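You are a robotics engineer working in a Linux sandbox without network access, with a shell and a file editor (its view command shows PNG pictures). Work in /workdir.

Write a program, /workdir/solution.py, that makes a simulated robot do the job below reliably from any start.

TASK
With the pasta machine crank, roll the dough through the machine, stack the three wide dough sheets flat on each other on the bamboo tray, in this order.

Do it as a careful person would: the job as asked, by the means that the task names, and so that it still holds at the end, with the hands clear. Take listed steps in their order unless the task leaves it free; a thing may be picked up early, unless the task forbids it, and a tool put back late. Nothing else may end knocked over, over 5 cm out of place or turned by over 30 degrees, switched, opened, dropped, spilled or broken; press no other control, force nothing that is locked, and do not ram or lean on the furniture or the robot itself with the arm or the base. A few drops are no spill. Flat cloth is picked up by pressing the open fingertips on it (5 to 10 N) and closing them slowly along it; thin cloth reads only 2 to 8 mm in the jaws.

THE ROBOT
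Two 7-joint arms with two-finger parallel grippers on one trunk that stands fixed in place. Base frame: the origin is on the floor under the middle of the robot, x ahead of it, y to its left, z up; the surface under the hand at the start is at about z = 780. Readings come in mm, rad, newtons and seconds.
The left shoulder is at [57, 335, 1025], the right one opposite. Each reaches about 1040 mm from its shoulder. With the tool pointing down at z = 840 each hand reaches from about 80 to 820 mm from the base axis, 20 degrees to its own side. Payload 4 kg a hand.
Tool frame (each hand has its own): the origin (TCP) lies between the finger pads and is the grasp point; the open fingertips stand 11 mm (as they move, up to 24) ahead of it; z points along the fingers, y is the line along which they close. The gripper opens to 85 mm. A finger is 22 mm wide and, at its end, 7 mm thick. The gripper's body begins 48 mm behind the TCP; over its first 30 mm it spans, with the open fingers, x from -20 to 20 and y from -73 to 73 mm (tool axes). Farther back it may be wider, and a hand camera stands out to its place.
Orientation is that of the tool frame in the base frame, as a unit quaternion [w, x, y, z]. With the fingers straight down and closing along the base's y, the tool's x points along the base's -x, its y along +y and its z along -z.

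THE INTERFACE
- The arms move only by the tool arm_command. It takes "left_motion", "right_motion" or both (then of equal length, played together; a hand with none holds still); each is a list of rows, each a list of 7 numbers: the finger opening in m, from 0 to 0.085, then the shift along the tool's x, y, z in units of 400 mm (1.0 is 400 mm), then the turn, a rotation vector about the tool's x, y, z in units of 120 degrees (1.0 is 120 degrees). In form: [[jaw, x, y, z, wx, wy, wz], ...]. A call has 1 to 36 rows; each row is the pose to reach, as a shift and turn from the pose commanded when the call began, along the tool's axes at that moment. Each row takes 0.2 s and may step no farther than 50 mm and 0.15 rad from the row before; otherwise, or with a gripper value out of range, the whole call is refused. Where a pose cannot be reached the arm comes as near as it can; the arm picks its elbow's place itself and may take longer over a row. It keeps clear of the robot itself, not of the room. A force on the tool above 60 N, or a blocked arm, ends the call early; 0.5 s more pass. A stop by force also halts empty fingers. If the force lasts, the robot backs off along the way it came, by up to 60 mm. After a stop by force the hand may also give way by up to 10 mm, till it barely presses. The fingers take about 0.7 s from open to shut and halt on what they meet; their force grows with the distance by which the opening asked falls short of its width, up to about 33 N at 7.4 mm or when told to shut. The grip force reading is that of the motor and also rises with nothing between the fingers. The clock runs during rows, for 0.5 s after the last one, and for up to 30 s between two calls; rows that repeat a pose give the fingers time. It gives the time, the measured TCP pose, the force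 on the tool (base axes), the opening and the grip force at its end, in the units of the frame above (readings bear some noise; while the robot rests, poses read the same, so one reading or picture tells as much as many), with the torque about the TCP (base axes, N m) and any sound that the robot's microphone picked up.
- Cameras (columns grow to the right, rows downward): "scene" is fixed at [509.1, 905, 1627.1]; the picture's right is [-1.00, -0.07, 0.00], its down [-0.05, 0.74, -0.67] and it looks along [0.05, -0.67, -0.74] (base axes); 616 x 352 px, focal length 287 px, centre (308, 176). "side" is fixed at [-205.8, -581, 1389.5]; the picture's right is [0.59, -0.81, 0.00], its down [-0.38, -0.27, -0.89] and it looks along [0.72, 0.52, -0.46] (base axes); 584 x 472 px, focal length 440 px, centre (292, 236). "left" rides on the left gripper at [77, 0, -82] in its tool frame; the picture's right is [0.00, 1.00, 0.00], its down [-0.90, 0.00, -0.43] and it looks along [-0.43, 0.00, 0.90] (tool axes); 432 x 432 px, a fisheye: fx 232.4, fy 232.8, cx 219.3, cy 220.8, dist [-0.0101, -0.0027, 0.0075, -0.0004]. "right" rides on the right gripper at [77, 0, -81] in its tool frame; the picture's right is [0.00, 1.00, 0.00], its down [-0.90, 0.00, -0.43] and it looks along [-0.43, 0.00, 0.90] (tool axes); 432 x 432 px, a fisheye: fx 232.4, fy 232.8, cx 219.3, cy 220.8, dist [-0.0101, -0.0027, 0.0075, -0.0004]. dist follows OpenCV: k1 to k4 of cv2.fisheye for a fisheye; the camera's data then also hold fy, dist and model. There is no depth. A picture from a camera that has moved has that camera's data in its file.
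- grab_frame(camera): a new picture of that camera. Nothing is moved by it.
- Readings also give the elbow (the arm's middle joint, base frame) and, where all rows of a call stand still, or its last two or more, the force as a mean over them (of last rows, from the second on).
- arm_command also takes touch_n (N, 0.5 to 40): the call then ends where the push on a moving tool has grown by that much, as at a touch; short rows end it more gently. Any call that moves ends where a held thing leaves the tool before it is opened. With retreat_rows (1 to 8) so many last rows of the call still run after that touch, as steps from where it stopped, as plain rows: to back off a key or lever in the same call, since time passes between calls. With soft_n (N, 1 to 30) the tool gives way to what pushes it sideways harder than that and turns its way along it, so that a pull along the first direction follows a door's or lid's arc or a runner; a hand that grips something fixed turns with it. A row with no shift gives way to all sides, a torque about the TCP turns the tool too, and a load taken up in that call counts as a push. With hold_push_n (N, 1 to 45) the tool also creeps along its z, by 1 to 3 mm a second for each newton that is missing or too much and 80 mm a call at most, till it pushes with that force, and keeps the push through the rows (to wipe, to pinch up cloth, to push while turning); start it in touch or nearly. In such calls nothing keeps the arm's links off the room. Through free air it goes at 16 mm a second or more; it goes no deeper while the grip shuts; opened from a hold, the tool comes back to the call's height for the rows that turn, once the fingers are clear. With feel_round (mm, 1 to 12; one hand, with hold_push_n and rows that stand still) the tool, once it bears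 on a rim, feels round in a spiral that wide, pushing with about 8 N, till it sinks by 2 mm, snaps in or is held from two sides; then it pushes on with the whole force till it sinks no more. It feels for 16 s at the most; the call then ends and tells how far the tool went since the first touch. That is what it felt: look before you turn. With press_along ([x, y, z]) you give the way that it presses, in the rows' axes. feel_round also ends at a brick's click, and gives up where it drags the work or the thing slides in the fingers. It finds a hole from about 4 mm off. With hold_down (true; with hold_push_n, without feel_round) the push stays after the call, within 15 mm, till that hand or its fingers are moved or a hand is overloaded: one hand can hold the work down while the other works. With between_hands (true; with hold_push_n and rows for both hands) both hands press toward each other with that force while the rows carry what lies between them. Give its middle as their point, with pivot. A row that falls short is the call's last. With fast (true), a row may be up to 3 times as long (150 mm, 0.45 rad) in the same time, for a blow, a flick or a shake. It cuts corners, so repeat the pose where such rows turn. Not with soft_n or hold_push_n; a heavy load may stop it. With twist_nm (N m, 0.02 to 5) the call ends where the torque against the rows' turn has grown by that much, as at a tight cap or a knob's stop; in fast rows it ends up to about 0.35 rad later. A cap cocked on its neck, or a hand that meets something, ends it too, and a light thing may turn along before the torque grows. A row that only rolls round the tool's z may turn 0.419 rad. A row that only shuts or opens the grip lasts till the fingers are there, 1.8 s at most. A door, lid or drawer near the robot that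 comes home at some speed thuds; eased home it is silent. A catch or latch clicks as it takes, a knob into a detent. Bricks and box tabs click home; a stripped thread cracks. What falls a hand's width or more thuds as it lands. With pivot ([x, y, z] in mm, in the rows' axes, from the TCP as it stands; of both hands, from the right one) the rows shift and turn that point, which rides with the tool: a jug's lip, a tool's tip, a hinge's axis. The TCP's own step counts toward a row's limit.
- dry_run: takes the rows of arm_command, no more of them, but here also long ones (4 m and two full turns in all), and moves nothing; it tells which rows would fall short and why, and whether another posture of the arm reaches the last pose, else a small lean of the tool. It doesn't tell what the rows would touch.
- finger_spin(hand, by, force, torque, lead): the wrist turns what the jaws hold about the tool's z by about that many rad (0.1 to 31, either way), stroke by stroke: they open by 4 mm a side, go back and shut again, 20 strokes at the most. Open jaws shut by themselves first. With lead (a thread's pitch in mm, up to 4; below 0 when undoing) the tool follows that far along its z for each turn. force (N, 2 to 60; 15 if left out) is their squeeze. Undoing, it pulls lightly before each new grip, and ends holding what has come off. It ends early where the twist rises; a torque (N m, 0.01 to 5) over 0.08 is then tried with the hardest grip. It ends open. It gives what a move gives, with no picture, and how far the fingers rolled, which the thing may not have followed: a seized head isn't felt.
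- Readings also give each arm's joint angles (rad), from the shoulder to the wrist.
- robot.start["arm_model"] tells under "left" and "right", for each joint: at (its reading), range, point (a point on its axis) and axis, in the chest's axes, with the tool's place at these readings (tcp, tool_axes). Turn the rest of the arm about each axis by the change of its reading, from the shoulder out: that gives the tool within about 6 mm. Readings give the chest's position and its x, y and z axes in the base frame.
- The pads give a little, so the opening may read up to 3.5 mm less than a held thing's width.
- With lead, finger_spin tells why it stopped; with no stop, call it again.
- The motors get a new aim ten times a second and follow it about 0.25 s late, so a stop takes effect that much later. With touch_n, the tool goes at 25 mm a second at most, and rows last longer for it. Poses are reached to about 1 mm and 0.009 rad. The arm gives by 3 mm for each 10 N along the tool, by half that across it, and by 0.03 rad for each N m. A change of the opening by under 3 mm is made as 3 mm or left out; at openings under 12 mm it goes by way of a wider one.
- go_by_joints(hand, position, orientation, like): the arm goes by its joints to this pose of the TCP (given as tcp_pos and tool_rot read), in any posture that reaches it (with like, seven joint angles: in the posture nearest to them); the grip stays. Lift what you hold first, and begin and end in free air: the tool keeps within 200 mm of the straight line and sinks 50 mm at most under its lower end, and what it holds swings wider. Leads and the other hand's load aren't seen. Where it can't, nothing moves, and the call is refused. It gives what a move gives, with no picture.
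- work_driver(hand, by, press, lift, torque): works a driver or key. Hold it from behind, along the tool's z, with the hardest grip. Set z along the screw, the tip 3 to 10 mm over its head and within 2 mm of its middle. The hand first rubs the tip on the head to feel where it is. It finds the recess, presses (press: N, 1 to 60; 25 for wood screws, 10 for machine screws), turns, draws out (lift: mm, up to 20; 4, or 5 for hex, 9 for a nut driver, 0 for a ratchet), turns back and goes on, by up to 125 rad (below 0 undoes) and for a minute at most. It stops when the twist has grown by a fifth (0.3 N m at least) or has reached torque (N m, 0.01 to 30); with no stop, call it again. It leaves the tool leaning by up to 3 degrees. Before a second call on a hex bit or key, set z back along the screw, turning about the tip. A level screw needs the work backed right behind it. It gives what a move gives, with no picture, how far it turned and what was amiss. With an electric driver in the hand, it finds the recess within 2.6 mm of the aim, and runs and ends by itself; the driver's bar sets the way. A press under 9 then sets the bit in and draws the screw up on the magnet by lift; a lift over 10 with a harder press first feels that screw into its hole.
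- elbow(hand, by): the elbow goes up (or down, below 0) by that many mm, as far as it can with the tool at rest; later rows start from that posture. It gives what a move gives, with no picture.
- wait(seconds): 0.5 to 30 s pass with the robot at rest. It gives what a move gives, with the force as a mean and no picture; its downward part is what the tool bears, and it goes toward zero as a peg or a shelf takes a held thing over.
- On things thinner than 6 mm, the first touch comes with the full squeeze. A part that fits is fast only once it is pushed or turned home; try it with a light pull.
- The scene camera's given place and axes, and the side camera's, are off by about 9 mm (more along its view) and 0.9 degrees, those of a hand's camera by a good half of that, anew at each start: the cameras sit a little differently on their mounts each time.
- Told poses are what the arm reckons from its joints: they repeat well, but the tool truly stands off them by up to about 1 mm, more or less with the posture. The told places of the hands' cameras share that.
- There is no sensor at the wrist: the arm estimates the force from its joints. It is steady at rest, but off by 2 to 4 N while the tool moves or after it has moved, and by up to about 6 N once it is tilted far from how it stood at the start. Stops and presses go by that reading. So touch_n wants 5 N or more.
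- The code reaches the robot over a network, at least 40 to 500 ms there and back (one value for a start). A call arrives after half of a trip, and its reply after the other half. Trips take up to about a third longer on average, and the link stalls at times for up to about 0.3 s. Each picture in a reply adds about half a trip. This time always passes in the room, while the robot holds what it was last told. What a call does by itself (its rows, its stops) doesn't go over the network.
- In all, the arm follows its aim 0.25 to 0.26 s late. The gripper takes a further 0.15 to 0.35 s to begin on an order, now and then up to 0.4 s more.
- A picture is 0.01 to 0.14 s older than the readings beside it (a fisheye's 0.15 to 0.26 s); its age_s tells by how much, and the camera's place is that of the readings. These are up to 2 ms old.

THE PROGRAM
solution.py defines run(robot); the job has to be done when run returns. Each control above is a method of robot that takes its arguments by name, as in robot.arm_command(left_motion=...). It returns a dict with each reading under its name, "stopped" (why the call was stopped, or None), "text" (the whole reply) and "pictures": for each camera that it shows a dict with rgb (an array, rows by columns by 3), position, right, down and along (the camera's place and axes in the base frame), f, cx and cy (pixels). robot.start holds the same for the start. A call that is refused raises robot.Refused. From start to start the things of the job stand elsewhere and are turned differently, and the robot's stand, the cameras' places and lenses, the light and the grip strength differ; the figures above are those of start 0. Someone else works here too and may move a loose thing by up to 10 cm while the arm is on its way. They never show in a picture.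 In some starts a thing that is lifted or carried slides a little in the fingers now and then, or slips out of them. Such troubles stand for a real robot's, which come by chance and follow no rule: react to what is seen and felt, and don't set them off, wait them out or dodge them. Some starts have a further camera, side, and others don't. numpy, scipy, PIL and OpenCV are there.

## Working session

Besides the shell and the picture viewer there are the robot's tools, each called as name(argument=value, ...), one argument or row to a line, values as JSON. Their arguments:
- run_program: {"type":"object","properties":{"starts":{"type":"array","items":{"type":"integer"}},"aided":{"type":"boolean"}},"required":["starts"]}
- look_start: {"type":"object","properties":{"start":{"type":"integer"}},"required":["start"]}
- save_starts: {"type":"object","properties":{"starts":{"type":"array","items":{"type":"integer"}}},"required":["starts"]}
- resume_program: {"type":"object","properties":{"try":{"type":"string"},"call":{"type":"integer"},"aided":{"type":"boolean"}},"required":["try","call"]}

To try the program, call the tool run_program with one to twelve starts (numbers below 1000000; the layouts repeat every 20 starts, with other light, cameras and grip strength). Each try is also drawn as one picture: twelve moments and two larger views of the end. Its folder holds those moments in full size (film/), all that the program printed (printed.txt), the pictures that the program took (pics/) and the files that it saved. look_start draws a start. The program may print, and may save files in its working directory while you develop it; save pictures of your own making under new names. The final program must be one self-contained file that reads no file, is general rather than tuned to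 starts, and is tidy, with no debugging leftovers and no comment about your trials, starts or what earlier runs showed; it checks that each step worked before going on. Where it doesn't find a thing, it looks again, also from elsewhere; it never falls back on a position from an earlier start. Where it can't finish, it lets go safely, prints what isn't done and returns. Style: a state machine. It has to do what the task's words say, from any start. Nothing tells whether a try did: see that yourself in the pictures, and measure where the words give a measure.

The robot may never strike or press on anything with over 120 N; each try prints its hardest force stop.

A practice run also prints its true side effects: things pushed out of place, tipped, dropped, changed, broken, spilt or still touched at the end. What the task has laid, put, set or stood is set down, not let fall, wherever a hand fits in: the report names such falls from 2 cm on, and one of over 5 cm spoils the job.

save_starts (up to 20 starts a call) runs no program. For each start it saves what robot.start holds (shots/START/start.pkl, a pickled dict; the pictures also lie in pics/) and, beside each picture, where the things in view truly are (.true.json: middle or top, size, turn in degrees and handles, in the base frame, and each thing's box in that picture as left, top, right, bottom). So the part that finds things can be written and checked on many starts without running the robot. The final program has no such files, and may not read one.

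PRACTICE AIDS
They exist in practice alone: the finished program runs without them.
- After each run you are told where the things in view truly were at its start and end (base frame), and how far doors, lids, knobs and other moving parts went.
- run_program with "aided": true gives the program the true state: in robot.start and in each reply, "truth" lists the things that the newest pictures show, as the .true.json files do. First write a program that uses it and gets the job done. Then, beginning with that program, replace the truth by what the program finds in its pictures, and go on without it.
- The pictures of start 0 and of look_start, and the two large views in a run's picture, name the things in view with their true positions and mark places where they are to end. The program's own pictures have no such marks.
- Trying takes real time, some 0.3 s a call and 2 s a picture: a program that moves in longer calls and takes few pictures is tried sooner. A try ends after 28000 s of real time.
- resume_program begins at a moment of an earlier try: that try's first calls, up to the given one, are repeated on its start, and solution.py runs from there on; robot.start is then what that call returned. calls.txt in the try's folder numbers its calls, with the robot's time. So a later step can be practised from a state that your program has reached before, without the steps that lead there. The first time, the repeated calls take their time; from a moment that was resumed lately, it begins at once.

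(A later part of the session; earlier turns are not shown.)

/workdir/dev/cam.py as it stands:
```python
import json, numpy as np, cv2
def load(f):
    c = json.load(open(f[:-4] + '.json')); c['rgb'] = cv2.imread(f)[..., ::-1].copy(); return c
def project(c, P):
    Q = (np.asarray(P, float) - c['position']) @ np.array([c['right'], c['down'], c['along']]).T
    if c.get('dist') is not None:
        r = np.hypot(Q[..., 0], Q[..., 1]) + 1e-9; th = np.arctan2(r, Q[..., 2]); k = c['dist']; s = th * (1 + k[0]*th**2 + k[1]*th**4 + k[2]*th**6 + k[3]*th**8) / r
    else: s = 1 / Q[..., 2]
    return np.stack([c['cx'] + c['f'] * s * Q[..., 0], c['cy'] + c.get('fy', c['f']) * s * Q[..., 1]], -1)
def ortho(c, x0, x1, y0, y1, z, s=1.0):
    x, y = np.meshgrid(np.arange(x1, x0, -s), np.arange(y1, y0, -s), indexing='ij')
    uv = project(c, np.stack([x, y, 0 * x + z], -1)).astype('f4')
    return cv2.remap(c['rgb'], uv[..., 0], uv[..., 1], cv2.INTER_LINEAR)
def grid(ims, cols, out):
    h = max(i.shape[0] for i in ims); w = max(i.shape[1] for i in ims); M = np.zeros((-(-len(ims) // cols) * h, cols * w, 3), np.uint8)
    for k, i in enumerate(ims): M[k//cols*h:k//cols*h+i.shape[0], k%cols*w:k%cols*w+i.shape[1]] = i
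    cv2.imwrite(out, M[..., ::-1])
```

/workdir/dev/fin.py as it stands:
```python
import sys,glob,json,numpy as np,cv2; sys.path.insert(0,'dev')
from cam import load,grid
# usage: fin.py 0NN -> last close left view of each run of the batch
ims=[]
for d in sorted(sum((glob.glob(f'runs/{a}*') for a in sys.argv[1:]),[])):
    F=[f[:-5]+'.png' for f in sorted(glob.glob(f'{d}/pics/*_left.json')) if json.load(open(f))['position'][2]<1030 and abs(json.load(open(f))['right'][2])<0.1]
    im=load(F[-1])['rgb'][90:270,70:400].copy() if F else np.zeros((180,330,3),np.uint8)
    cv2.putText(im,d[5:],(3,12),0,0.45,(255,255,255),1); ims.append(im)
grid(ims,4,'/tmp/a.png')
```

run_program(
  starts=[176,177,178,179,181,183,185,189,190,192,193,195],
)

```text
start 176: the program ran to its end; ended at 346 s after 169 calls; force stops 0; side effects: none; picture: runs/060_start176/film.png
truly, at the start (base frame, mm): pasta machine crank middle [503.0, -495.0, 871.0], turned to -0.0 degrees (shut 0.0, open 360.0); flattened dough piece middle [532.0, -547.0, 901.0]; dough sheet middle [804.0, -276.0, 782.0]; dough sheet middle [740.0, -286.0, 782.0]; dough sheet middle [676.0, -285.0, 782.0]; bamboo tray middle [662.0, 468.0, 796.0], turned -88.0 degrees; dough lump middle [616.0, 74.0, 827.0]; floury dough bowl middle [608.0, 58.0, 827.0], turned -90.0 degrees; purple spatula middle [522.0, -296.0, 784.0], turned -151.0 degrees; plain roller middle [566.0, -548.0, 880.0], turned to -0.0 degrees (shut 0.0, open 360.0)
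truly, at the end (base frame, mm): pasta machine crank middle [503.0, -495.0, 871.0], turned to 720.1 degrees (shut 0.0, open 360.0); flattened dough piece middle [541.0, -462.0, 789.0]; dough sheet middle [570.0, 441.0, 798.0]; dough sheet middle [558.0, 428.0, 795.0]; dough sheet middle [566.0, 435.0, 792.0]; bamboo tray middle [662.0, 468.0, 796.0], turned -88.0 degrees; thickness dial middle [668.0, -536.0, 880.0], turned to 45.0 degrees (shut 0.0, open 270.0); purple spatula middle [522.0, -296.0, 784.0], turned -151.0 degrees; pepper packet middle [813.0, -526.0, 820.0]; plain roller middle [566.0, -548.0, 880.0], turned to 720.1 degrees (shut 0.0, open 360.0); baking powder lid middle [750.0, -585.0, 884.0], turned 100.0 degrees; baking powder tub middle [750.0, -585.0, 835.0], turned 100.0 degrees; margarine lid middle [865.0, -563.0, 866.0], turned -65.0 degrees; dough ball middle [864.0, -93.0, 795.0]; left wide noodle roller middle [563.0, -600.0, 887.0], turned to 0.0 degrees (shut 0.0, open 360.0); margarine tub middle [865.0, -563.0, 826.0], turned -65.0 degrees
truly, parts that move: pasta machine crank turns from 0 (shut) to 360 (open) degrees: -0 at the start, -0 to 720.1 on the way, 720.1 at the end; plain roller turns from 0 (shut) to 360 (open) degrees: -0 at the start, -0 to 720.1 on the way, 720.1 at the end; left wide noodle roller turns from 0 (shut) to 360 (open) degrees: 0 at the start, 0 to 0 on the way, 0 at the end; right wide noodle roller turns from 0 (shut) to 360 (open) degrees: 0 at the start, 0 to 0 on the way, 0 at the end; left fine noodle roller turns from 0 (shut) to 360 (open) degrees: 0 at the start, 0 to 0 on the way, 0 at the end; right fine noodle roller turns from 0 (shut) to 360 (open) degrees: 0 at the start, 0 to 0 on the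 way, 0 at the end; thickness dial turns from 0 (shut) to 270 (open) degrees: 45 at the start, 44.9 to 45 on the way, 45 at the end
The dough is rolled and the sheets are stacked.

start 177: the program ran to its end; ended at 357 s after 166 calls; force stops 0; side effects: none; picture: runs/060_start177/film.png
truly, at the start (base frame, mm): pasta machine crank middle [503.0, -495.0, 871.0], turned to -0.0 degrees (shut 0.0, open 360.0); flattened dough piece middle [532.0, -547.0, 901.0]; dough sheet middle [804.0, -276.0, 782.0]; dough sheet middle [740.0, -286.0, 782.0]; dough sheet middle [676.0, -285.0, 782.0]; bamboo tray middle [705.0, 456.0, 796.0], turned -95.0 degrees; purple spatula middle [522.0, -296.0, 784.0], turned -151.0 degrees; dough lump middle [616.0, 74.0, 827.0]; floury dough bowl middle [608.0, 58.0, 827.0], turned -90.0 degrees; plain roller middle [566.0, -548.0, 880.0], turned to -0.0 degrees (shut 0.0, open 360.0); thickness dial middle [668.0, -536.0, 880.0], turned to 45.0 degrees (shut 0.0, open 270.0); left wide noodle roller middle [563.0, -600.0, 887.0], turned to 0.0 degrees (shut 0.0, open 360.0); right wide noodle roller middle [562.0, -617.0, 887.0], turned to 0.0 degrees (shut 0.0, open 360.0); left fine noodle roller middle [561.0, -635.0, 887.0], turned to 0.0 degrees (shut 0.0, open 360.0)
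truly, at the end (base frame, mm): pasta machine crank middle [503.0, -495.0, 872.0], turned to 720.9 degrees (shut 0.0, open 360.0); flattened dough piece middle [541.0, -462.0, 789.0]; dough sheet middle [594.0, 424.0, 798.0]; dough sheet middle [584.0, 411.0, 795.0]; dough sheet middle [587.0, 418.0, 792.0]; bamboo tray middle [705.0, 456.0, 796.0], turned -95.0 degrees; thickness dial middle [668.0, -536.0, 880.0], turned to 45.0 degrees (shut 0.0, open 270.0); purple spatula middle [522.0, -296.0, 784.0], turned -151.0 degrees; pepper packet middle [813.0, -526.0, 820.0]; plain roller middle [566.0, -548.0, 880.0], turned to 720.9 degrees (shut 0.0, open 360.0); baking powder lid middle [750.0, -585.0, 884.0], turned 100.0 degrees; baking powder tub middle [750.0, -585.0, 835.0], turned 100.0 degrees; margarine lid middle [865.0, -563.0, 866.0], turned -65.0 degrees; dough ball middle [864.0, -93.0, 795.0]; margarine tub middle [865.0, -563.0, 826.0], turned -65.0 degrees; blue plastic basin middle [814.0, -586.0, 829.0], turned -90.0 degrees
truly, parts that move: pasta machine crank turns from 0 (shut) to 360 (open) degrees: -0 at the start, -0 to 720.9 on the way, 720.9 at the end; plain roller turns from 0 (shut) to 360 (open) degrees: -0 at the start, -0 to 720.9 on the way, 720.9 at the end; thickness dial turns from 0 (shut) to 270 (open) degrees: 45 at the start, 44.9 to 45 on the way, 45 at the end; left wide noodle roller turns from 0 (shut) to 360 (open) degrees: 0 at the start, 0 to 0 on the way, 0 at the end; right wide noodle roller turns from 0 (shut) to 360 (open) degrees: 0 at the start, 0 to 0 on the way, 0 at the end; left fine noodle roller turns from 0 (shut) to 360 (open) degrees: 0 at the start, 0 to 0 on the way, 0 at the end; right fine noodle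 roller turns from 0 (shut) to 360 (open) degrees: 0 at the start, 0 to 0 on the way, 0 at the end
The dough is rolled and the sheets are stacked.

start 178: the program ran to its end; ended at 343 s after 168 calls; force stops 0; side effects: none; picture: runs/060_start178/film.png
truly, at the start (base frame, mm): pasta machine crank middle [503.0, -595.0, 871.0], turned to -0.0 degrees (shut 0.0, open 360.0); flattened dough piece middle [532.0, -647.0, 901.0]; dough sheet middle [804.0, -376.0, 782.0]; dough sheet middle [740.0, -386.0, 782.0]; dough sheet middle [676.0, -385.0, 782.0]; bamboo tray middle [680.0, 353.0, 796.0], turned -87.0 degrees; purple spatula middle [522.0, -396.0, 784.0], turned -151.0 degrees; plain roller middle [566.0, -648.0, 880.0], turned to -0.0 degrees (shut 0.0, open 360.0); thickness dial middle [668.0, -636.0, 880.0], turned to 45.0 degrees (shut 0.0, open 270.0); left wide noodle roller middle [563.0, -700.0, 887.0], turned to 0.0 degrees (shut 0.0, open 360.0); dough lump middle [616.0, -26.0, 827.0]; floury dough bowl middle [608.0, -42.0, 827.0], turned -90.0 degrees; right wide noodle roller middle [562.0, -717.0, 887.0], turned to 0.0 degrees (shut 0.0, open 360.0); left fine noodle roller middle [561.0, -735.0, 887.0], turned to 0.0 degrees (shut 0.0, open 360.0); right fine noodle roller middle [560.0, -752.0, 887.0], turned to 0.0 degrees (shut 0.0, open 360.0)
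truly, at the end (base frame, mm): pasta machine crank middle [503.0, -595.0, 871.0], turned to 720.3 degrees (shut 0.0, open 360.0); flattened dough piece middle [541.0, -561.0, 789.0]; dough sheet middle [609.0, 330.0, 798.0]; dough sheet middle [598.0, 324.0, 795.0]; dough sheet middle [597.0, 325.0, 792.0]; bamboo tray middle [680.0, 353.0, 796.0], turned -87.0 degrees; thickness dial middle [668.0, -636.0, 880.0], turned to 45.0 degrees (shut 0.0, open 270.0); purple spatula middle [522.0, -396.0, 784.0], turned -151.0 degrees; pepper packet middle [813.0, -626.0, 820.0]; plain roller middle [566.0, -648.0, 880.0], turned to 720.3 degrees (shut 0.0, open 360.0); baking powder lid middle [750.0, -685.0, 884.0], turned 100.0 degrees; baking powder tub middle [750.0, -685.0, 835.0], turned 100.0 degrees; margarine lid middle [865.0, -663.0, 866.0], turned -65.0 degrees; dough ball middle [864.0, -193.0, 795.0]; margarine tub middle [865.0, -663.0, 826.0], turned -65.0 degrees; blue plastic basin middle [814.0, -686.0, 829.0], turned -90.0 degrees
truly, parts that move: pasta machine crank turns from 0 (shut) to 360 (open) degrees: -0 at the start, -0 to 720.4 on the way, 720.3 at the end; plain roller turns from 0 (shut) to 360 (open) degrees: -0 at the start, -0 to 720.4 on the way, 720.3 at the end; thickness dial turns from 0 (shut) to 270 (open) degrees: 45 at the start, 44.9 to 45 on the way, 45 at the end; left wide noodle roller turns from 0 (shut) to 360 (open) degrees: 0 at the start, 0 to 0 on the way, 0 at the end; right wide noodle roller turns from 0 (shut) to 360 (open) degrees: 0 at the start, 0 to 0 on the way, 0 at the end; left fine noodle roller turns from 0 (shut) to 360 (open) degrees: 0 at the start, 0 to 0 on the way, 0 at the end; right fine noodle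 roller turns from 0 (shut) to 360 (open) degrees: 0 at the start, 0 to 0 on the way, 0 at the end
The dough is rolled and the sheets are stacked.

start 179: the program ran to its end; ended at 371 s after 166 calls; force stops 0; side effects: none; picture: runs/060_start179/film.png
truly, at the start (base frame, mm): pasta machine crank middle [503.0, -495.0, 871.0], turned to -0.0 degrees (shut 0.0, open 360.0); flattened dough piece middle [532.0, -547.0, 901.0]; dough sheet middle [804.0, -276.0, 782.0]; dough sheet middle [740.0, -285.0, 782.0]; dough sheet middle [676.0, -285.0, 782.0]; bamboo tray middle [712.0, 433.0, 796.0], turned -86.0 degrees; dough lump middle [616.0, 74.0, 827.0]; floury dough bowl middle [608.0, 58.0, 827.0], turned -90.0 degrees; purple spatula middle [522.0, -296.0, 784.0], turned -151.0 degrees; plain roller middle [566.0, -548.0, 880.0], turned to -0.0 degrees (shut 0.0, open 360.0)
truly, at the end (base frame, mm): pasta machine crank middle [503.0, -495.0, 871.0], turned to 720.3 degrees (shut 0.0, open 360.0); flattened dough piece middle [541.0, -461.0, 789.0]; dough sheet middle [627.0, 404.0, 798.0]; dough sheet middle [619.0, 393.0, 795.0]; dough sheet middle [625.0, 403.0, 792.0]; bamboo tray middle [712.0, 433.0, 796.0], turned -86.0 degrees; thickness dial middle [668.0, -536.0, 880.0], turned to 45.0 degrees (shut 0.0, open 270.0); purple spatula middle [522.0, -296.0, 784.0], turned -151.0 degrees; pepper packet middle [813.0, -526.0, 820.0]; plain roller middle [566.0, -548.0, 880.0], turned to 720.3 degrees (shut 0.0, open 360.0); baking powder lid middle [750.0, -585.0, 884.0], turned 100.0 degrees; baking powder tub middle [750.0, -585.0, 835.0], turned 100.0 degrees; margarine lid middle [865.0, -562.0, 866.0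], turned -65.0 degrees; left wide noodle roller middle [563.0, -599.0, 887.0], turned to 0.0 degrees (shut 0.0, open 360.0); margarine tub middle [865.0, -562.0, 826.0], turned -65.0 degrees; dough ball middle [864.0, -93.0, 795.0]
truly, parts that move: pasta machine crank turns from 0 (shut) to 360 (open) degrees: -0 at the start, -0 to 720.3 on the way, 720.3 at the end; plain roller turns from 0 (shut) to 360 (open) degrees: -0 at the start, -0 to 720.3 on the way, 720.3 at the end; left wide noodle roller turns from 0 (shut) to 360 (open) degrees: 0 at the start, 0 to 0 on the way, 0 at the end; right wide noodle roller turns from 0 (shut) to 360 (open) degrees: 0 at the start, 0 to 0 on the way, 0 at the end; left fine noodle roller turns from 0 (shut) to 360 (open) degrees: 0 at the start, 0 to 0 on the way, 0 at the end; right fine noodle roller turns from 0 (shut) to 360 (open) degrees: 0 at the start, 0 to 0 on the way, 0 at the end; thickness dial turns from 0 (shut) to 270 (open) degrees: 45 at the start, 44.9 to 45 on the way, 45 at the end
The dough is rolled and the sheets are stacked.

start 181: the program ran to its end; ended at 388 s after 167 calls; force stops 0; side effects: none; picture: runs/060_start181/film.png
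truly, at the start (base frame, mm): pasta machine crank middle [503.0, -495.0, 871.0], turned to -0.0 degrees (shut 0.0, open 360.0); flattened dough piece middle [532.0, -547.0, 901.0]; dough sheet middle [804.0, -276.0, 782.0]; dough sheet middle [740.0, -286.0, 782.0]; dough sheet middle [676.0, -285.0, 782.0]; bamboo tray middle [636.0, 440.0, 796.0], turned -83.0 degrees; purple spatula middle [522.0, -296.0, 784.0], turned -151.0 degrees; dough lump middle [616.0, 74.0, 827.0]; floury dough bowl middle [608.0, 58.0, 827.0], turned -90.0 degrees; plain roller middle [566.0, -548.0, 880.0], turned to -0.0 degrees (shut 0.0, open 360.0); thickness dial middle [668.0, -536.0, 880.0], turned to 45.0 degrees (shut 0.0, open 270.0); left wide noodle roller middle [563.0, -600.0, 887.0], turned to 0.0 degrees (shut 0.0, open 360.0); right wide noodle roller middle [562.0, -617.0, 887.0], turned to 0.0 degrees (shut 0.0, open 360.0); left fine noodle roller middle [561.0, -635.0, 887.0], turned to 0.0 degrees (shut 0.0, open 360.0); right fine noodle roller middle [560.0, -652.0, 887.0], turned to 0.0 degrees (shut 0.0, open 360.0); baking powder lid middle [750.0, -585.0, 884.0], turned 100.0 degrees
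truly, at the end (base frame, mm): pasta machine crank middle [503.0, -495.0, 871.0], turned to 720.2 degrees (shut 0.0, open 360.0); flattened dough piece middle [541.0, -462.0, 789.0]; dough sheet middle [558.0, 403.0, 798.0]; dough sheet middle [558.0, 393.0, 795.0]; dough sheet middle [553.0, 393.0, 792.0]; bamboo tray middle [636.0, 440.0, 796.0], turned -83.0 degrees; thickness dial middle [668.0, -536.0, 880.0], turned to 45.0 degrees (shut 0.0, open 270.0); purple spatula middle [522.0, -296.0, 784.0], turned -151.0 degrees; pepper packet middle [813.0, -526.0, 820.0]; baking powder lid middle [750.0, -585.0, 884.0], turned 100.0 degrees; plain roller middle [566.0, -548.0, 880.0], turned to 720.2 degrees (shut 0.0, open 360.0); baking powder tub middle [750.0, -585.0, 835.0], turned 100.0 degrees; margarine lid middle [865.0, -563.0, 866.0], turned -65.0 degrees; dough ball middle [864.0, -93.0, 795.0]; margarine tub middle [865.0, -563.0, 826.0], turned -65.0 degrees; blue plastic basin middle [814.0, -586.0, 829.0], turned -90.0 degrees
truly, parts that move: pasta machine crank turns from 0 (shut) to 360 (open) degrees: -0 at the start, -0 to 720.2 on the way, 720.2 at the end; plain roller turns from 0 (shut) to 360 (open) degrees: -0 at the start, -0 to 720.2 on the way, 720.2 at the end; thickness dial turns from 0 (shut) to 270 (open) degrees: 45 at the start, 44.9 to 45 on the way, 45 at the end; left wide noodle roller turns from 0 (shut) to 360 (open) degrees: 0 at the start, 0 to 0 on the way, 0 at the end; right wide noodle roller turns from 0 (shut) to 360 (open) degrees: 0 at the start, 0 to 0 on the way, 0 at the end; left fine noodle roller turns from 0 (shut) to 360 (open) degrees: 0 at the start, 0 to 0 on the way, 0 at the end; right fine noodle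 roller turns from 0 (shut) to 360 (open) degrees: 0 at the start, 0 to 0 on the way, 0 at the end
The dough is rolled and the sheets are stacked.

start 183: the program ran to its end; ended at 351 s after 166 calls; force stops 0; side effects: none; picture: runs/060_start183/film.png
truly, at the start (base frame, mm): pasta machine crank middle [503.0, -445.0, 871.0], turned to -0.0 degrees (shut 0.0, open 360.0); flattened dough piece middle [532.0, -497.0, 901.0]; dough sheet middle [804.0, -226.0, 782.0]; dough sheet middle [740.0, -236.0, 782.0]; dough sheet middle [676.0, -235.0, 782.0]; bamboo tray middle [727.0, 509.0, 796.0], turned -92.0 degrees; dough lump middle [616.0, 124.0, 827.0]; floury dough bowl middle [608.0, 108.0, 827.0], turned -90.0 degrees; purple spatula middle [522.0, -246.0, 784.0], turned -151.0 degrees; dough ball middle [797.0, 155.0, 797.0]; plain roller middle [566.0, -498.0, 880.0], turned to -0.0 degrees (shut 0.0, open 360.0); dough ball middle [811.0, 107.0, 797.0]; dough ball middle [853.0, 161.0, 796.0]; thickness dial middle [668.0, -486.0, 880.0], turned to 45.0 degrees (shut 0.0, open 270.0); right wide noodle roller middle [562.0, -567.0, 887.0], turned to 0.0 degrees (shut 0.0, open 360.0); dough ball middle [859.0, 104.0, 795.0]
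truly, at the end (base frame, mm): pasta machine crank middle [503.0, -445.0, 871.0], turned to 719.4 degrees (shut 0.0, open 360.0); flattened dough piece middle [541.0, -412.0, 789.0]; dough sheet middle [600.0, 459.0, 798.0]; dough sheet middle [592.0, 446.0, 795.0]; dough sheet middle [586.0, 442.0, 792.0]; bamboo tray middle [727.0, 509.0, 796.0], turned -92.0 degrees; thickness dial middle [668.0, -486.0, 880.0], turned to 45.0 degrees (shut 0.0, open 270.0); purple spatula middle [522.0, -246.0, 784.0], turned -151.0 degrees; pepper packet middle [813.0, -476.0, 820.0]; plain roller middle [566.0, -498.0, 880.0], turned to 719.4 degrees (shut 0.0, open 360.0); baking powder lid middle [750.0, -535.0, 884.0], turned 100.0 degrees; baking powder tub middle [750.0, -535.0, 835.0], turned 100.0 degrees; margarine lid middle [865.0, -513.0, 866.0], turned -65.0 degrees; dough ball middle [864.0, -43.0, 795.0]; margarine tub middle [865.0, -513.0, 826.0], turned -65.0 degrees; blue plastic basin middle [814.0, -536.0, 829.0], turned -90.0 degrees
truly, parts that move: pasta machine crank turns from 0 (shut) to 360 (open) degrees: -0 at the start, -0 to 719.6 on the way, 719.4 at the end; plain roller turns from 0 (shut) to 360 (open) degrees: -0 at the start, -0 to 719.6 on the way, 719.4 at the end; thickness dial turns from 0 (shut) to 270 (open) degrees: 45 at the start, 44.9 to 45 on the way, 45 at the end; right wide noodle roller turns from 0 (shut) to 360 (open) degrees: 0 at the start, 0 to 0 on the way, 0 at the end; left fine noodle roller turns from 0 (shut) to 360 (open) degrees: 0 at the start, 0 to 0 on the way, 0 at the end; right fine noodle roller turns from 0 (shut) to 360 (open) degrees: 0 at the start, 0 to 0 on the way, 0 at the end; left wide noodle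 roller turns from 0 (shut) to 360 (open) degrees: 0 at the start, 0 to 0 on the way, 0 at the end
The dough is rolled and the sheets are stacked.

start 185: the program ran to its end; ended at 368 s after 166 calls; force stops 0; side effects: none; picture: runs/060_start185/film.png
truly, at the start (base frame, mm): pasta machine crank middle [503.0, -595.0, 871.0], turned to -0.0 degrees (shut 0.0, open 360.0); flattened dough piece middle [532.0, -647.0, 901.0]; dough sheet middle [804.0, -376.0, 782.0]; dough sheet middle [740.0, -385.0, 782.0]; dough sheet middle [676.0, -385.0, 782.0]; bamboo tray middle [678.0, 338.0, 796.0], turned -87.0 degrees; purple spatula middle [522.0, -396.0, 784.0], turned -151.0 degrees; plain roller middle [566.0, -648.0, 880.0], turned to -0.0 degrees (shut 0.0, open 360.0); dough lump middle [616.0, -26.0, 827.0]; floury dough bowl middle [608.0, -42.0, 827.0], turned -90.0 degrees; left wide noodle roller middle [563.0, -699.0, 887.0], turned to 0.0 degrees (shut 0.0, open 360.0); thickness dial middle [668.0, -636.0, 880.0], turned to 45.0 degrees (shut 0.0, open 270.0); right wide noodle roller middle [562.0, -716.0, 887.0], turned to 0.0 degrees (shut 0.0, open 360.0); left fine noodle roller middle [561.0, -735.0, 887.0], turned to 0.0 degrees (shut 0.0, open 360.0); right fine noodle roller middle [560.0, -752.0, 887.0], turned to 0.0 degrees (shut 0.0, open 360.0); baking powder lid middle [750.0, -685.0, 884.0], turned 100.0 degrees
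truly, at the end (base frame, mm): pasta machine crank middle [503.0, -595.0, 872.0], turned to 720.8 degrees (shut 0.0, open 360.0); flattened dough piece middle [541.0, -563.0, 789.0]; dough sheet middle [599.0, 314.0, 798.0]; dough sheet middle [588.0, 299.0, 795.0]; dough sheet middle [586.0, 302.0, 792.0]; bamboo tray middle [678.0, 338.0, 796.0], turned -87.0 degrees; thickness dial middle [668.0, -636.0, 880.0], turned to 45.0 degrees (shut 0.0, open 270.0); purple spatula middle [522.0, -396.0, 784.0], turned -151.0 degrees; plain roller middle [566.0, -648.0, 880.0], turned to 720.8 degrees (shut 0.0, open 360.0); pepper packet middle [813.0, -626.0, 820.0]; baking powder lid middle [750.0, -685.0, 884.0], turned 100.0 degrees; baking powder tub middle [750.0, -685.0, 835.0], turned 100.0 degrees; margarine lid middle [865.0, -662.0, 866.0], turned -65.0 degrees; dough ball middle [864.0, -193.0, 795.0]; left wide noodle roller middle [563.0, -699.0, 887.0], turned to 0.0 degrees (shut 0.0, open 360.0); margarine tub middle [865.0, -662.0, 826.0], turned -65.0 degrees
truly, parts that move: pasta machine crank turns from 0 (shut) to 360 (open) degrees: -0 at the start, -0 to 720.8 on the way, 720.8 at the end; plain roller turns from 0 (shut) to 360 (open) degrees: -0 at the start, -0 to 720.8 on the way, 720.8 at the end; left wide noodle roller turns from 0 (shut) to 360 (open) degrees: 0 at the start, 0 to 0 on the way, 0 at the end; thickness dial turns from 0 (shut) to 270 (open) degrees: 45 at the start, 44.9 to 45 on the way, 45 at the end; right wide noodle roller turns from 0 (shut) to 360 (open) degrees: 0 at the start, 0 to 0 on the way, 0 at the end; left fine noodle roller turns from 0 (shut) to 360 (open) degrees: 0 at the start, 0 to 0 on the way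, 0 at the end; right fine noodle roller turns from 0 (shut) to 360 (open) degrees: 0 at the start, 0 to 0 on the way, 0 at the end
The dough is rolled and the sheets are stacked.

start 189: the program ran to its end; ended at 403 s after 166 calls; force stops 0; side effects: none; picture: runs/060_start189/film.png
truly, at the start (base frame, mm): pasta machine crank middle [503.0, -395.0, 871.0], turned to -0.0 degrees (shut 0.0, open 360.0); flattened dough piece middle [532.0, -447.0, 901.0]; dough sheet middle [804.0, -176.0, 782.0]; dough sheet middle [740.0, -186.0, 782.0]; dough sheet middle [676.0, -185.0, 782.0]; bamboo tray middle [672.0, 536.0, 796.0], turned -86.0 degrees; purple spatula middle [522.0, -196.0, 784.0], turned -151.0 degrees; floury dough bowl middle [608.0, 158.0, 827.0], turned -90.0 degrees; dough lump middle [616.0, 174.0, 827.0]; plain roller middle [566.0, -448.0, 880.0], turned to -0.0 degrees (shut 0.0, open 360.0); thickness dial middle [668.0, -436.0, 880.0], turned to 45.0 degrees (shut 0.0, open 270.0); left wide noodle roller middle [563.0, -500.0, 887.0], turned to 0.0 degrees (shut 0.0, open 360.0)
truly, at the end (base frame, mm): pasta machine crank middle [503.0, -395.0, 871.0], turned to 719.3 degrees (shut 0.0, open 360.0); flattened dough piece middle [541.0, -362.0, 789.0]; dough sheet middle [562.0, 483.0, 800.0]; dough sheet middle [551.0, 468.0, 796.0]; dough sheet middle [547.0, 463.0, 792.0]; bamboo tray middle [672.0, 536.0, 796.0], turned -86.0 degrees; thickness dial middle [668.0, -436.0, 880.0], turned to 45.0 degrees (shut 0.0, open 270.0); purple spatula middle [522.0, -196.0, 784.0], turned -151.0 degrees; plain roller middle [566.0, -448.0, 880.0], turned to 719.3 degrees (shut 0.0, open 360.0);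 pepper packet middle [813.0, -426.0, 820.0]; baking powder lid middle [750.0, -485.0, 884.0], turned 100.0 degrees; baking powder tub middle [750.0, -485.0, 835.0], turned 100.0 degrees; margarine lid middle [865.0, -463.0, 866.0], turned -65.0 degrees; dough ball middle [864.0, 7.0, 795.0]; margarine tub middle [865.0, -463.0, 826.0], turned -65.0 degrees; blue plastic basin middle [814.0, -486.0, 829.0], turned -90.0 degrees
truly, parts that move: pasta machine crank turns from 0 (shut) to 360 (open) degrees: -0 at the start, -0 to 719.3 on the way, 719.3 at the end; plain roller turns from 0 (shut) to 360 (open) degrees: -0 at the start, -0 to 719.3 on the way, 719.3 at the end; thickness dial turns from 0 (shut) to 270 (open) degrees: 45 at the start, 44.9 to 45 on the way, 45 at the end; left wide noodle roller turns from 0 (shut) to 360 (open) degrees: 0 at the start, 0 to 0 on the way, 0 at the end; right wide noodle roller turns from 0 (shut) to 360 (open) degrees: 0 at the start, 0 to 0 on the way, 0 at the end; left fine noodle roller turns from 0 (shut) to 360 (open) degrees: 0 at the start, 0 to 0 on the way, 0 at the end; right fine noodle roller turns from 0 (shut) to 360 (open) degrees: 0 at the start, 0 to 0 on the way, 0 at the end
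The dough is rolled and the sheets are stacked.

start 190: the program ran to its end; ended at 388 s after 166 calls; force stops 0; side effects: none; picture: runs/060_start190/film.png
truly, at the start (base frame, mm): pasta machine crank middle [503.0, -445.0, 871.0], turned to -0.0 degrees (shut 0.0, open 360.0); flattened dough piece middle [532.0, -497.0, 901.0]; dough sheet middle [804.0, -226.0, 782.0]; dough sheet middle [740.0, -235.0, 782.0]; dough sheet middle [676.0, -235.0, 782.0]; bamboo tray middle [733.0, 463.0, 796.0], turned -90.0 degrees; dough lump middle [616.0, 124.0, 827.0]; floury dough bowl middle [608.0, 108.0, 827.0], turned -90.0 degrees; purple spatula middle [522.0, -246.0, 784.0], turned -151.0 degrees; dough ball middle [797.0, 155.0, 797.0]; plain roller middle [566.0, -498.0, 880.0], turned to -0.0 degrees (shut 0.0, open 360.0); dough ball middle [811.0, 107.0, 797.0]
truly, at the end (base frame, mm): pasta machine crank middle [503.0, -445.0, 871.0], turned to 720.5 degrees (shut 0.0, open 360.0); flattened dough piece middle [541.0, -412.0, 789.0]; dough sheet middle [613.0, 413.0, 799.0]; dough sheet middle [607.0, 407.0, 795.0]; dough sheet middle [609.0, 408.0, 792.0]; bamboo tray middle [733.0, 463.0, 796.0], turned -90.0 degrees; thickness dial middle [668.0, -486.0, 880.0], turned to 45.0 degrees (shut 0.0, open 270.0); purple spatula middle [522.0, -246.0, 784.0], turned -151.0 degrees; plain roller middle [566.0, -498.0, 880.0], turned to 720.5 degrees (shut 0.0, open 360.0); pepper packet middle [813.0, -476.0, 820.0]; baking powder lid middle [750.0, -535.0, 884.0], turned 100.0 degrees; baking powder tub middle [750.0, -535.0, 835.0], turned 100.0 degrees; margarine lid middle [865.0, -512.0, 866.0], turned -65.0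 degrees; dough ball middle [864.0, -43.0, 795.0]; margarine tub middle [865.0, -512.0, 826.0], turned -65.0 degrees; blue plastic basin middle [814.0, -536.0, 829.0], turned -90.0 degrees
truly, parts that move: pasta machine crank turns from 0 (shut) to 360 (open) degrees: -0 at the start, -0 to 720.6 on the way, 720.5 at the end; plain roller turns from 0 (shut) to 360 (open) degrees: -0 at the start, -0 to 720.6 on the way, 720.5 at the end; right wide noodle roller turns from 0 (shut) to 360 (open) degrees: 0 at the start, 0 to 0 on the way, 0 at the end; left fine noodle roller turns from 0 (shut) to 360 (open) degrees: 0 at the start, 0 to 0 on the way, 0 at the end; right fine noodle roller turns from 0 (shut) to 360 (open) degrees: 0 at the start, 0 to 0 on the way, 0 at the end; thickness dial turns from 0 (shut) to 270 (open) degrees: 45 at the start, 44.9 to 45 on the way, 45 at the end; left wide noodle roller turns from 0 (shut) to 360 (open) degrees: 0 at the start, 0 to 0 on the way, 0 at the end
The dough is rolled and the sheets are stacked.

start 192: the program ran to its end; ended at 353 s after 169 calls; force stops 0; side effects: none; picture: runs/060_start192/film.png
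truly, at the start (base frame, mm): pasta machine crank middle [503.0, -495.0, 871.0], turned to -0.0 degrees (shut 0.0, open 360.0); flattened dough piece middle [532.0, -547.0, 901.0]; dough sheet middle [804.0, -276.0, 782.0]; dough sheet middle [740.0, -285.0, 782.0]; dough sheet middle [676.0, -285.0, 782.0]; bamboo tray middle [695.0, 449.0, 796.0], turned -97.0 degrees; dough lump middle [616.0, 74.0, 827.0]; floury dough bowl middle [608.0, 58.0, 827.0], turned -90.0 degrees; purple spatula middle [522.0, -296.0, 784.0], turned -151.0 degrees
truly, at the end (base frame, mm): pasta machine crank middle [503.0, -495.0, 872.0], turned to 721.0 degrees (shut 0.0, open 360.0); flattened dough piece middle [541.0, -462.0, 789.0]; dough sheet middle [585.0, 423.0, 798.0]; dough sheet middle [574.0, 414.0, 795.0]; dough sheet middle [572.0, 413.0, 792.0]; bamboo tray middle [695.0, 449.0, 796.0], turned -97.0 degrees; thickness dial middle [668.0, -536.0, 880.0], turned to 45.0 degrees (shut 0.0, open 270.0); purple spatula middle [522.0, -296.0, 784.0], turned -151.0 degrees; pepper packet middle [813.0, -526.0, 820.0]; plain roller middle [566.0, -548.0, 880.0], turned to 721.0 degrees (shut 0.0, open 360.0); baking powder lid middle [750.0, -585.0, 884.0], turned 100.0 degrees; baking powder tub middle [750.0, -585.0, 835.0], turned 100.0 degrees; margarine lid middle [865.0, -562.0, 866.0], turned -65.0 degrees; dough ball middle [864.0, -93.0, 795.0]; margarine tub middle [865.0, -562.0, 826.0], turned -65.0 degrees; left wide noodle roller middle [563.0, -599.0, 887.0], turned to 0.0 degrees (shut 0.0, open 360.0)
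truly, parts that move: pasta machine crank turns from 0 (shut) to 360 (open) degrees: -0 at the start, -0 to 721.1 on the way, 721 at the end; plain roller turns from 0 (shut) to 360 (open) degrees: -0 at the start, -0 to 721.1 on the way, 721 at the end; left wide noodle roller turns from 0 (shut) to 360 (open) degrees: 0 at the start, 0 to 0 on the way, 0 at the end; right wide noodle roller turns from 0 (shut) to 360 (open) degrees: 0 at the start, 0 to 0 on the way, 0 at the end; left fine noodle roller turns from 0 (shut) to 360 (open) degrees: 0 at the start, 0 to 0 on the way, 0 at the end; right fine noodle roller turns from 0 (shut) to 360 (open) degrees: 0 at the start, 0 to 0 on the way, 0 at the end; thickness dial turns from 0 (shut) to 270 (open) degrees: 45 at the start, 44.9 to 45 on the way, 45 at the end
The dough is rolled and the sheets are stacked.

start 193: the program ran to its end; ended at 352 s after 166 calls; force stops 0; side effects: none; picture: runs/060_start193/film.png
truly, at the start (base frame, mm): pasta machine crank middle [503.0, -495.0, 871.0], turned to -0.0 degrees (shut 0.0, open 360.0); flattened dough piece middle [532.0, -547.0, 901.0]; dough sheet middle [804.0, -276.0, 782.0]; dough sheet middle [740.0, -286.0, 782.0]; dough sheet middle [676.0, -285.0, 782.0]; bamboo tray middle [705.0, 461.0, 796.0], turned -91.0 degrees; dough lump middle [616.0, 74.0, 827.0]; floury dough bowl middle [608.0, 58.0, 827.0], turned -90.0 degrees; purple spatula middle [522.0, -296.0, 784.0], turned -151.0 degrees; plain roller middle [566.0, -548.0, 880.0], turned to -0.0 degrees (shut 0.0, open 360.0)
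truly, at the end (base frame, mm): pasta machine crank middle [503.0, -495.0, 871.0], turned to 720.6 degrees (shut 0.0, open 360.0); flattened dough piece middle [541.0, -460.0, 789.0]; dough sheet middle [592.0, 419.0, 798.0]; dough sheet middle [582.0, 407.0, 796.0]; dough sheet middle [588.0, 420.0, 792.0]; bamboo tray middle [705.0, 461.0, 796.0], turned -91.0 degrees; thickness dial middle [668.0, -536.0, 880.0], turned to 45.0 degrees (shut 0.0, open 270.0); purple spatula middle [522.0, -296.0, 784.0], turned -151.0 degrees; pepper packet middle [813.0, -526.0, 820.0]; baking powder lid middle [750.0, -585.0, 884.0], turned 100.0 degrees; plain roller middle [566.0, -548.0, 880.0], turned to 720.6 degrees (shut 0.0, open 360.0); baking powder tub middle [750.0, -585.0, 835.0], turned 100.0 degrees; margarine lid middle [865.0, -563.0, 866.0], turned -65.0 degrees; dough ball middle [864.0, -93.0, 795.0]; margarine tub middle [865.0, -563.0, 826.0], turned -65.0 degrees; blue plastic basin middle [814.0, -586.0, 829.0], turned -90.0 degrees
truly, parts that move: pasta machine crank turns from 0 (shut) to 360 (open) degrees: -0 at the start, -0 to 720.6 on the way, 720.6 at the end; plain roller turns from 0 (shut) to 360 (open) degrees: -0 at the start, -0 to 720.6 on the way, 720.6 at the end; right wide noodle roller turns from 0 (shut) to 360 (open) degrees: 0 at the start, 0 to 0 on the way, 0 at the end; left fine noodle roller turns from 0 (shut) to 360 (open) degrees: 0 at the start, 0 to 0 on the way, 0 at the end; right fine noodle roller turns from 0 (shut) to 360 (open) degrees: 0 at the start, 0 to 0 on the way, 0 at the end; thickness dial turns from 0 (shut) to 270 (open) degrees: 45 at the start, 44.9 to 45 on the way, 45 at the end; left wide noodle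 roller turns from 0 (shut) to 360 (open) degrees: 0 at the start, 0 to 0 on the way, 0 at the end
The dough is rolled and the sheets are stacked.

start 195: the program ran to its end; ended at 398 s after 167 calls; force stops 0; side effects: none; picture: runs/060_start195/film.png
truly, at the start (base frame, mm): pasta machine crank middle [503.0, -495.0, 871.0], turned to -0.0 degrees (shut 0.0, open 360.0); flattened dough piece middle [532.0, -547.0, 901.0]; dough sheet middle [804.0, -276.0, 782.0]; dough sheet middle [740.0, -286.0, 782.0]; dough sheet middle [676.0, -285.0, 782.0]; bamboo tray middle [723.0, 479.0, 796.0], turned -90.0 degrees; dough lump middle [616.0, 74.0, 827.0]; floury dough bowl middle [608.0, 58.0, 827.0], turned -90.0 degrees; purple spatula middle [522.0, -296.0, 784.0], turned -151.0 degrees; plain roller middle [566.0, -548.0, 880.0], turned to -0.0 degrees (shut 0.0, open 360.0)
truly, at the end (base frame, mm): pasta machine crank middle [503.0, -495.0, 871.0], turned to 720.7 degrees (shut 0.0, open 360.0); flattened dough piece middle [541.0, -461.0, 789.0]; dough sheet middle [615.0, 417.0, 800.0]; dough sheet middle [613.0, 415.0, 795.0]; dough sheet middle [609.0, 410.0, 792.0]; bamboo tray middle [723.0, 479.0, 796.0], turned -90.0 degrees; thickness dial middle [668.0, -536.0, 880.0], turned to 45.0 degrees (shut 0.0, open 270.0); purple spatula middle [522.0, -296.0, 784.0], turned -151.0 degrees; pepper packet middle [813.0, -526.0, 820.0]; plain roller middle [566.0, -548.0, 880.0], turned to 720.7 degrees (shut 0.0, open 360.0); baking powder lid middle [750.0, -585.0, 884.0], turned 100.0 degrees; baking powder tub middle [750.0, -585.0, 835.0], turned 100.0 degrees; margarine lid middle [865.0, -563.0, 866.0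], turned -65.0 degrees; dough ball middle [864.0, -93.0, 795.0]; left wide noodle roller middle [563.0, -600.0, 887.0], turned to 0.0 degrees (shut 0.0, open 360.0); margarine tub middle [865.0, -563.0, 826.0], turned -65.0 degrees
truly, parts that move: pasta machine crank turns from 0 (shut) to 360 (open) degrees: -0 at the start, -0 to 720.7 on the way, 720.7 at the end; plain roller turns from 0 (shut) to 360 (open) degrees: -0 at the start, -0 to 720.7 on the way, 720.7 at the end; left wide noodle roller turns from 0 (shut) to 360 (open) degrees: 0 at the start, 0 to 0 on the way, 0 at the end; right wide noodle roller turns from 0 (shut) to 360 (open) degrees: 0 at the start, 0 to 0 on the way, 0 at the end; left fine noodle roller turns from 0 (shut) to 360 (open) degrees: 0 at the start, 0 to 0 on the way, 0 at the end; right fine noodle roller turns from 0 (shut) to 360 (open) degrees: 0 at the start, 0 to 0 on the way, 0 at the end; thickness dial turns from 0 (shut) to 270 (open) degrees: 45 at the start, 44.9 to 45 on the way, 45 at the end
The dough is rolled and the sheets are stacked.
```

```bash
cd /workdir; python3 dev/fin.py 060
```

```text
(no output)
```

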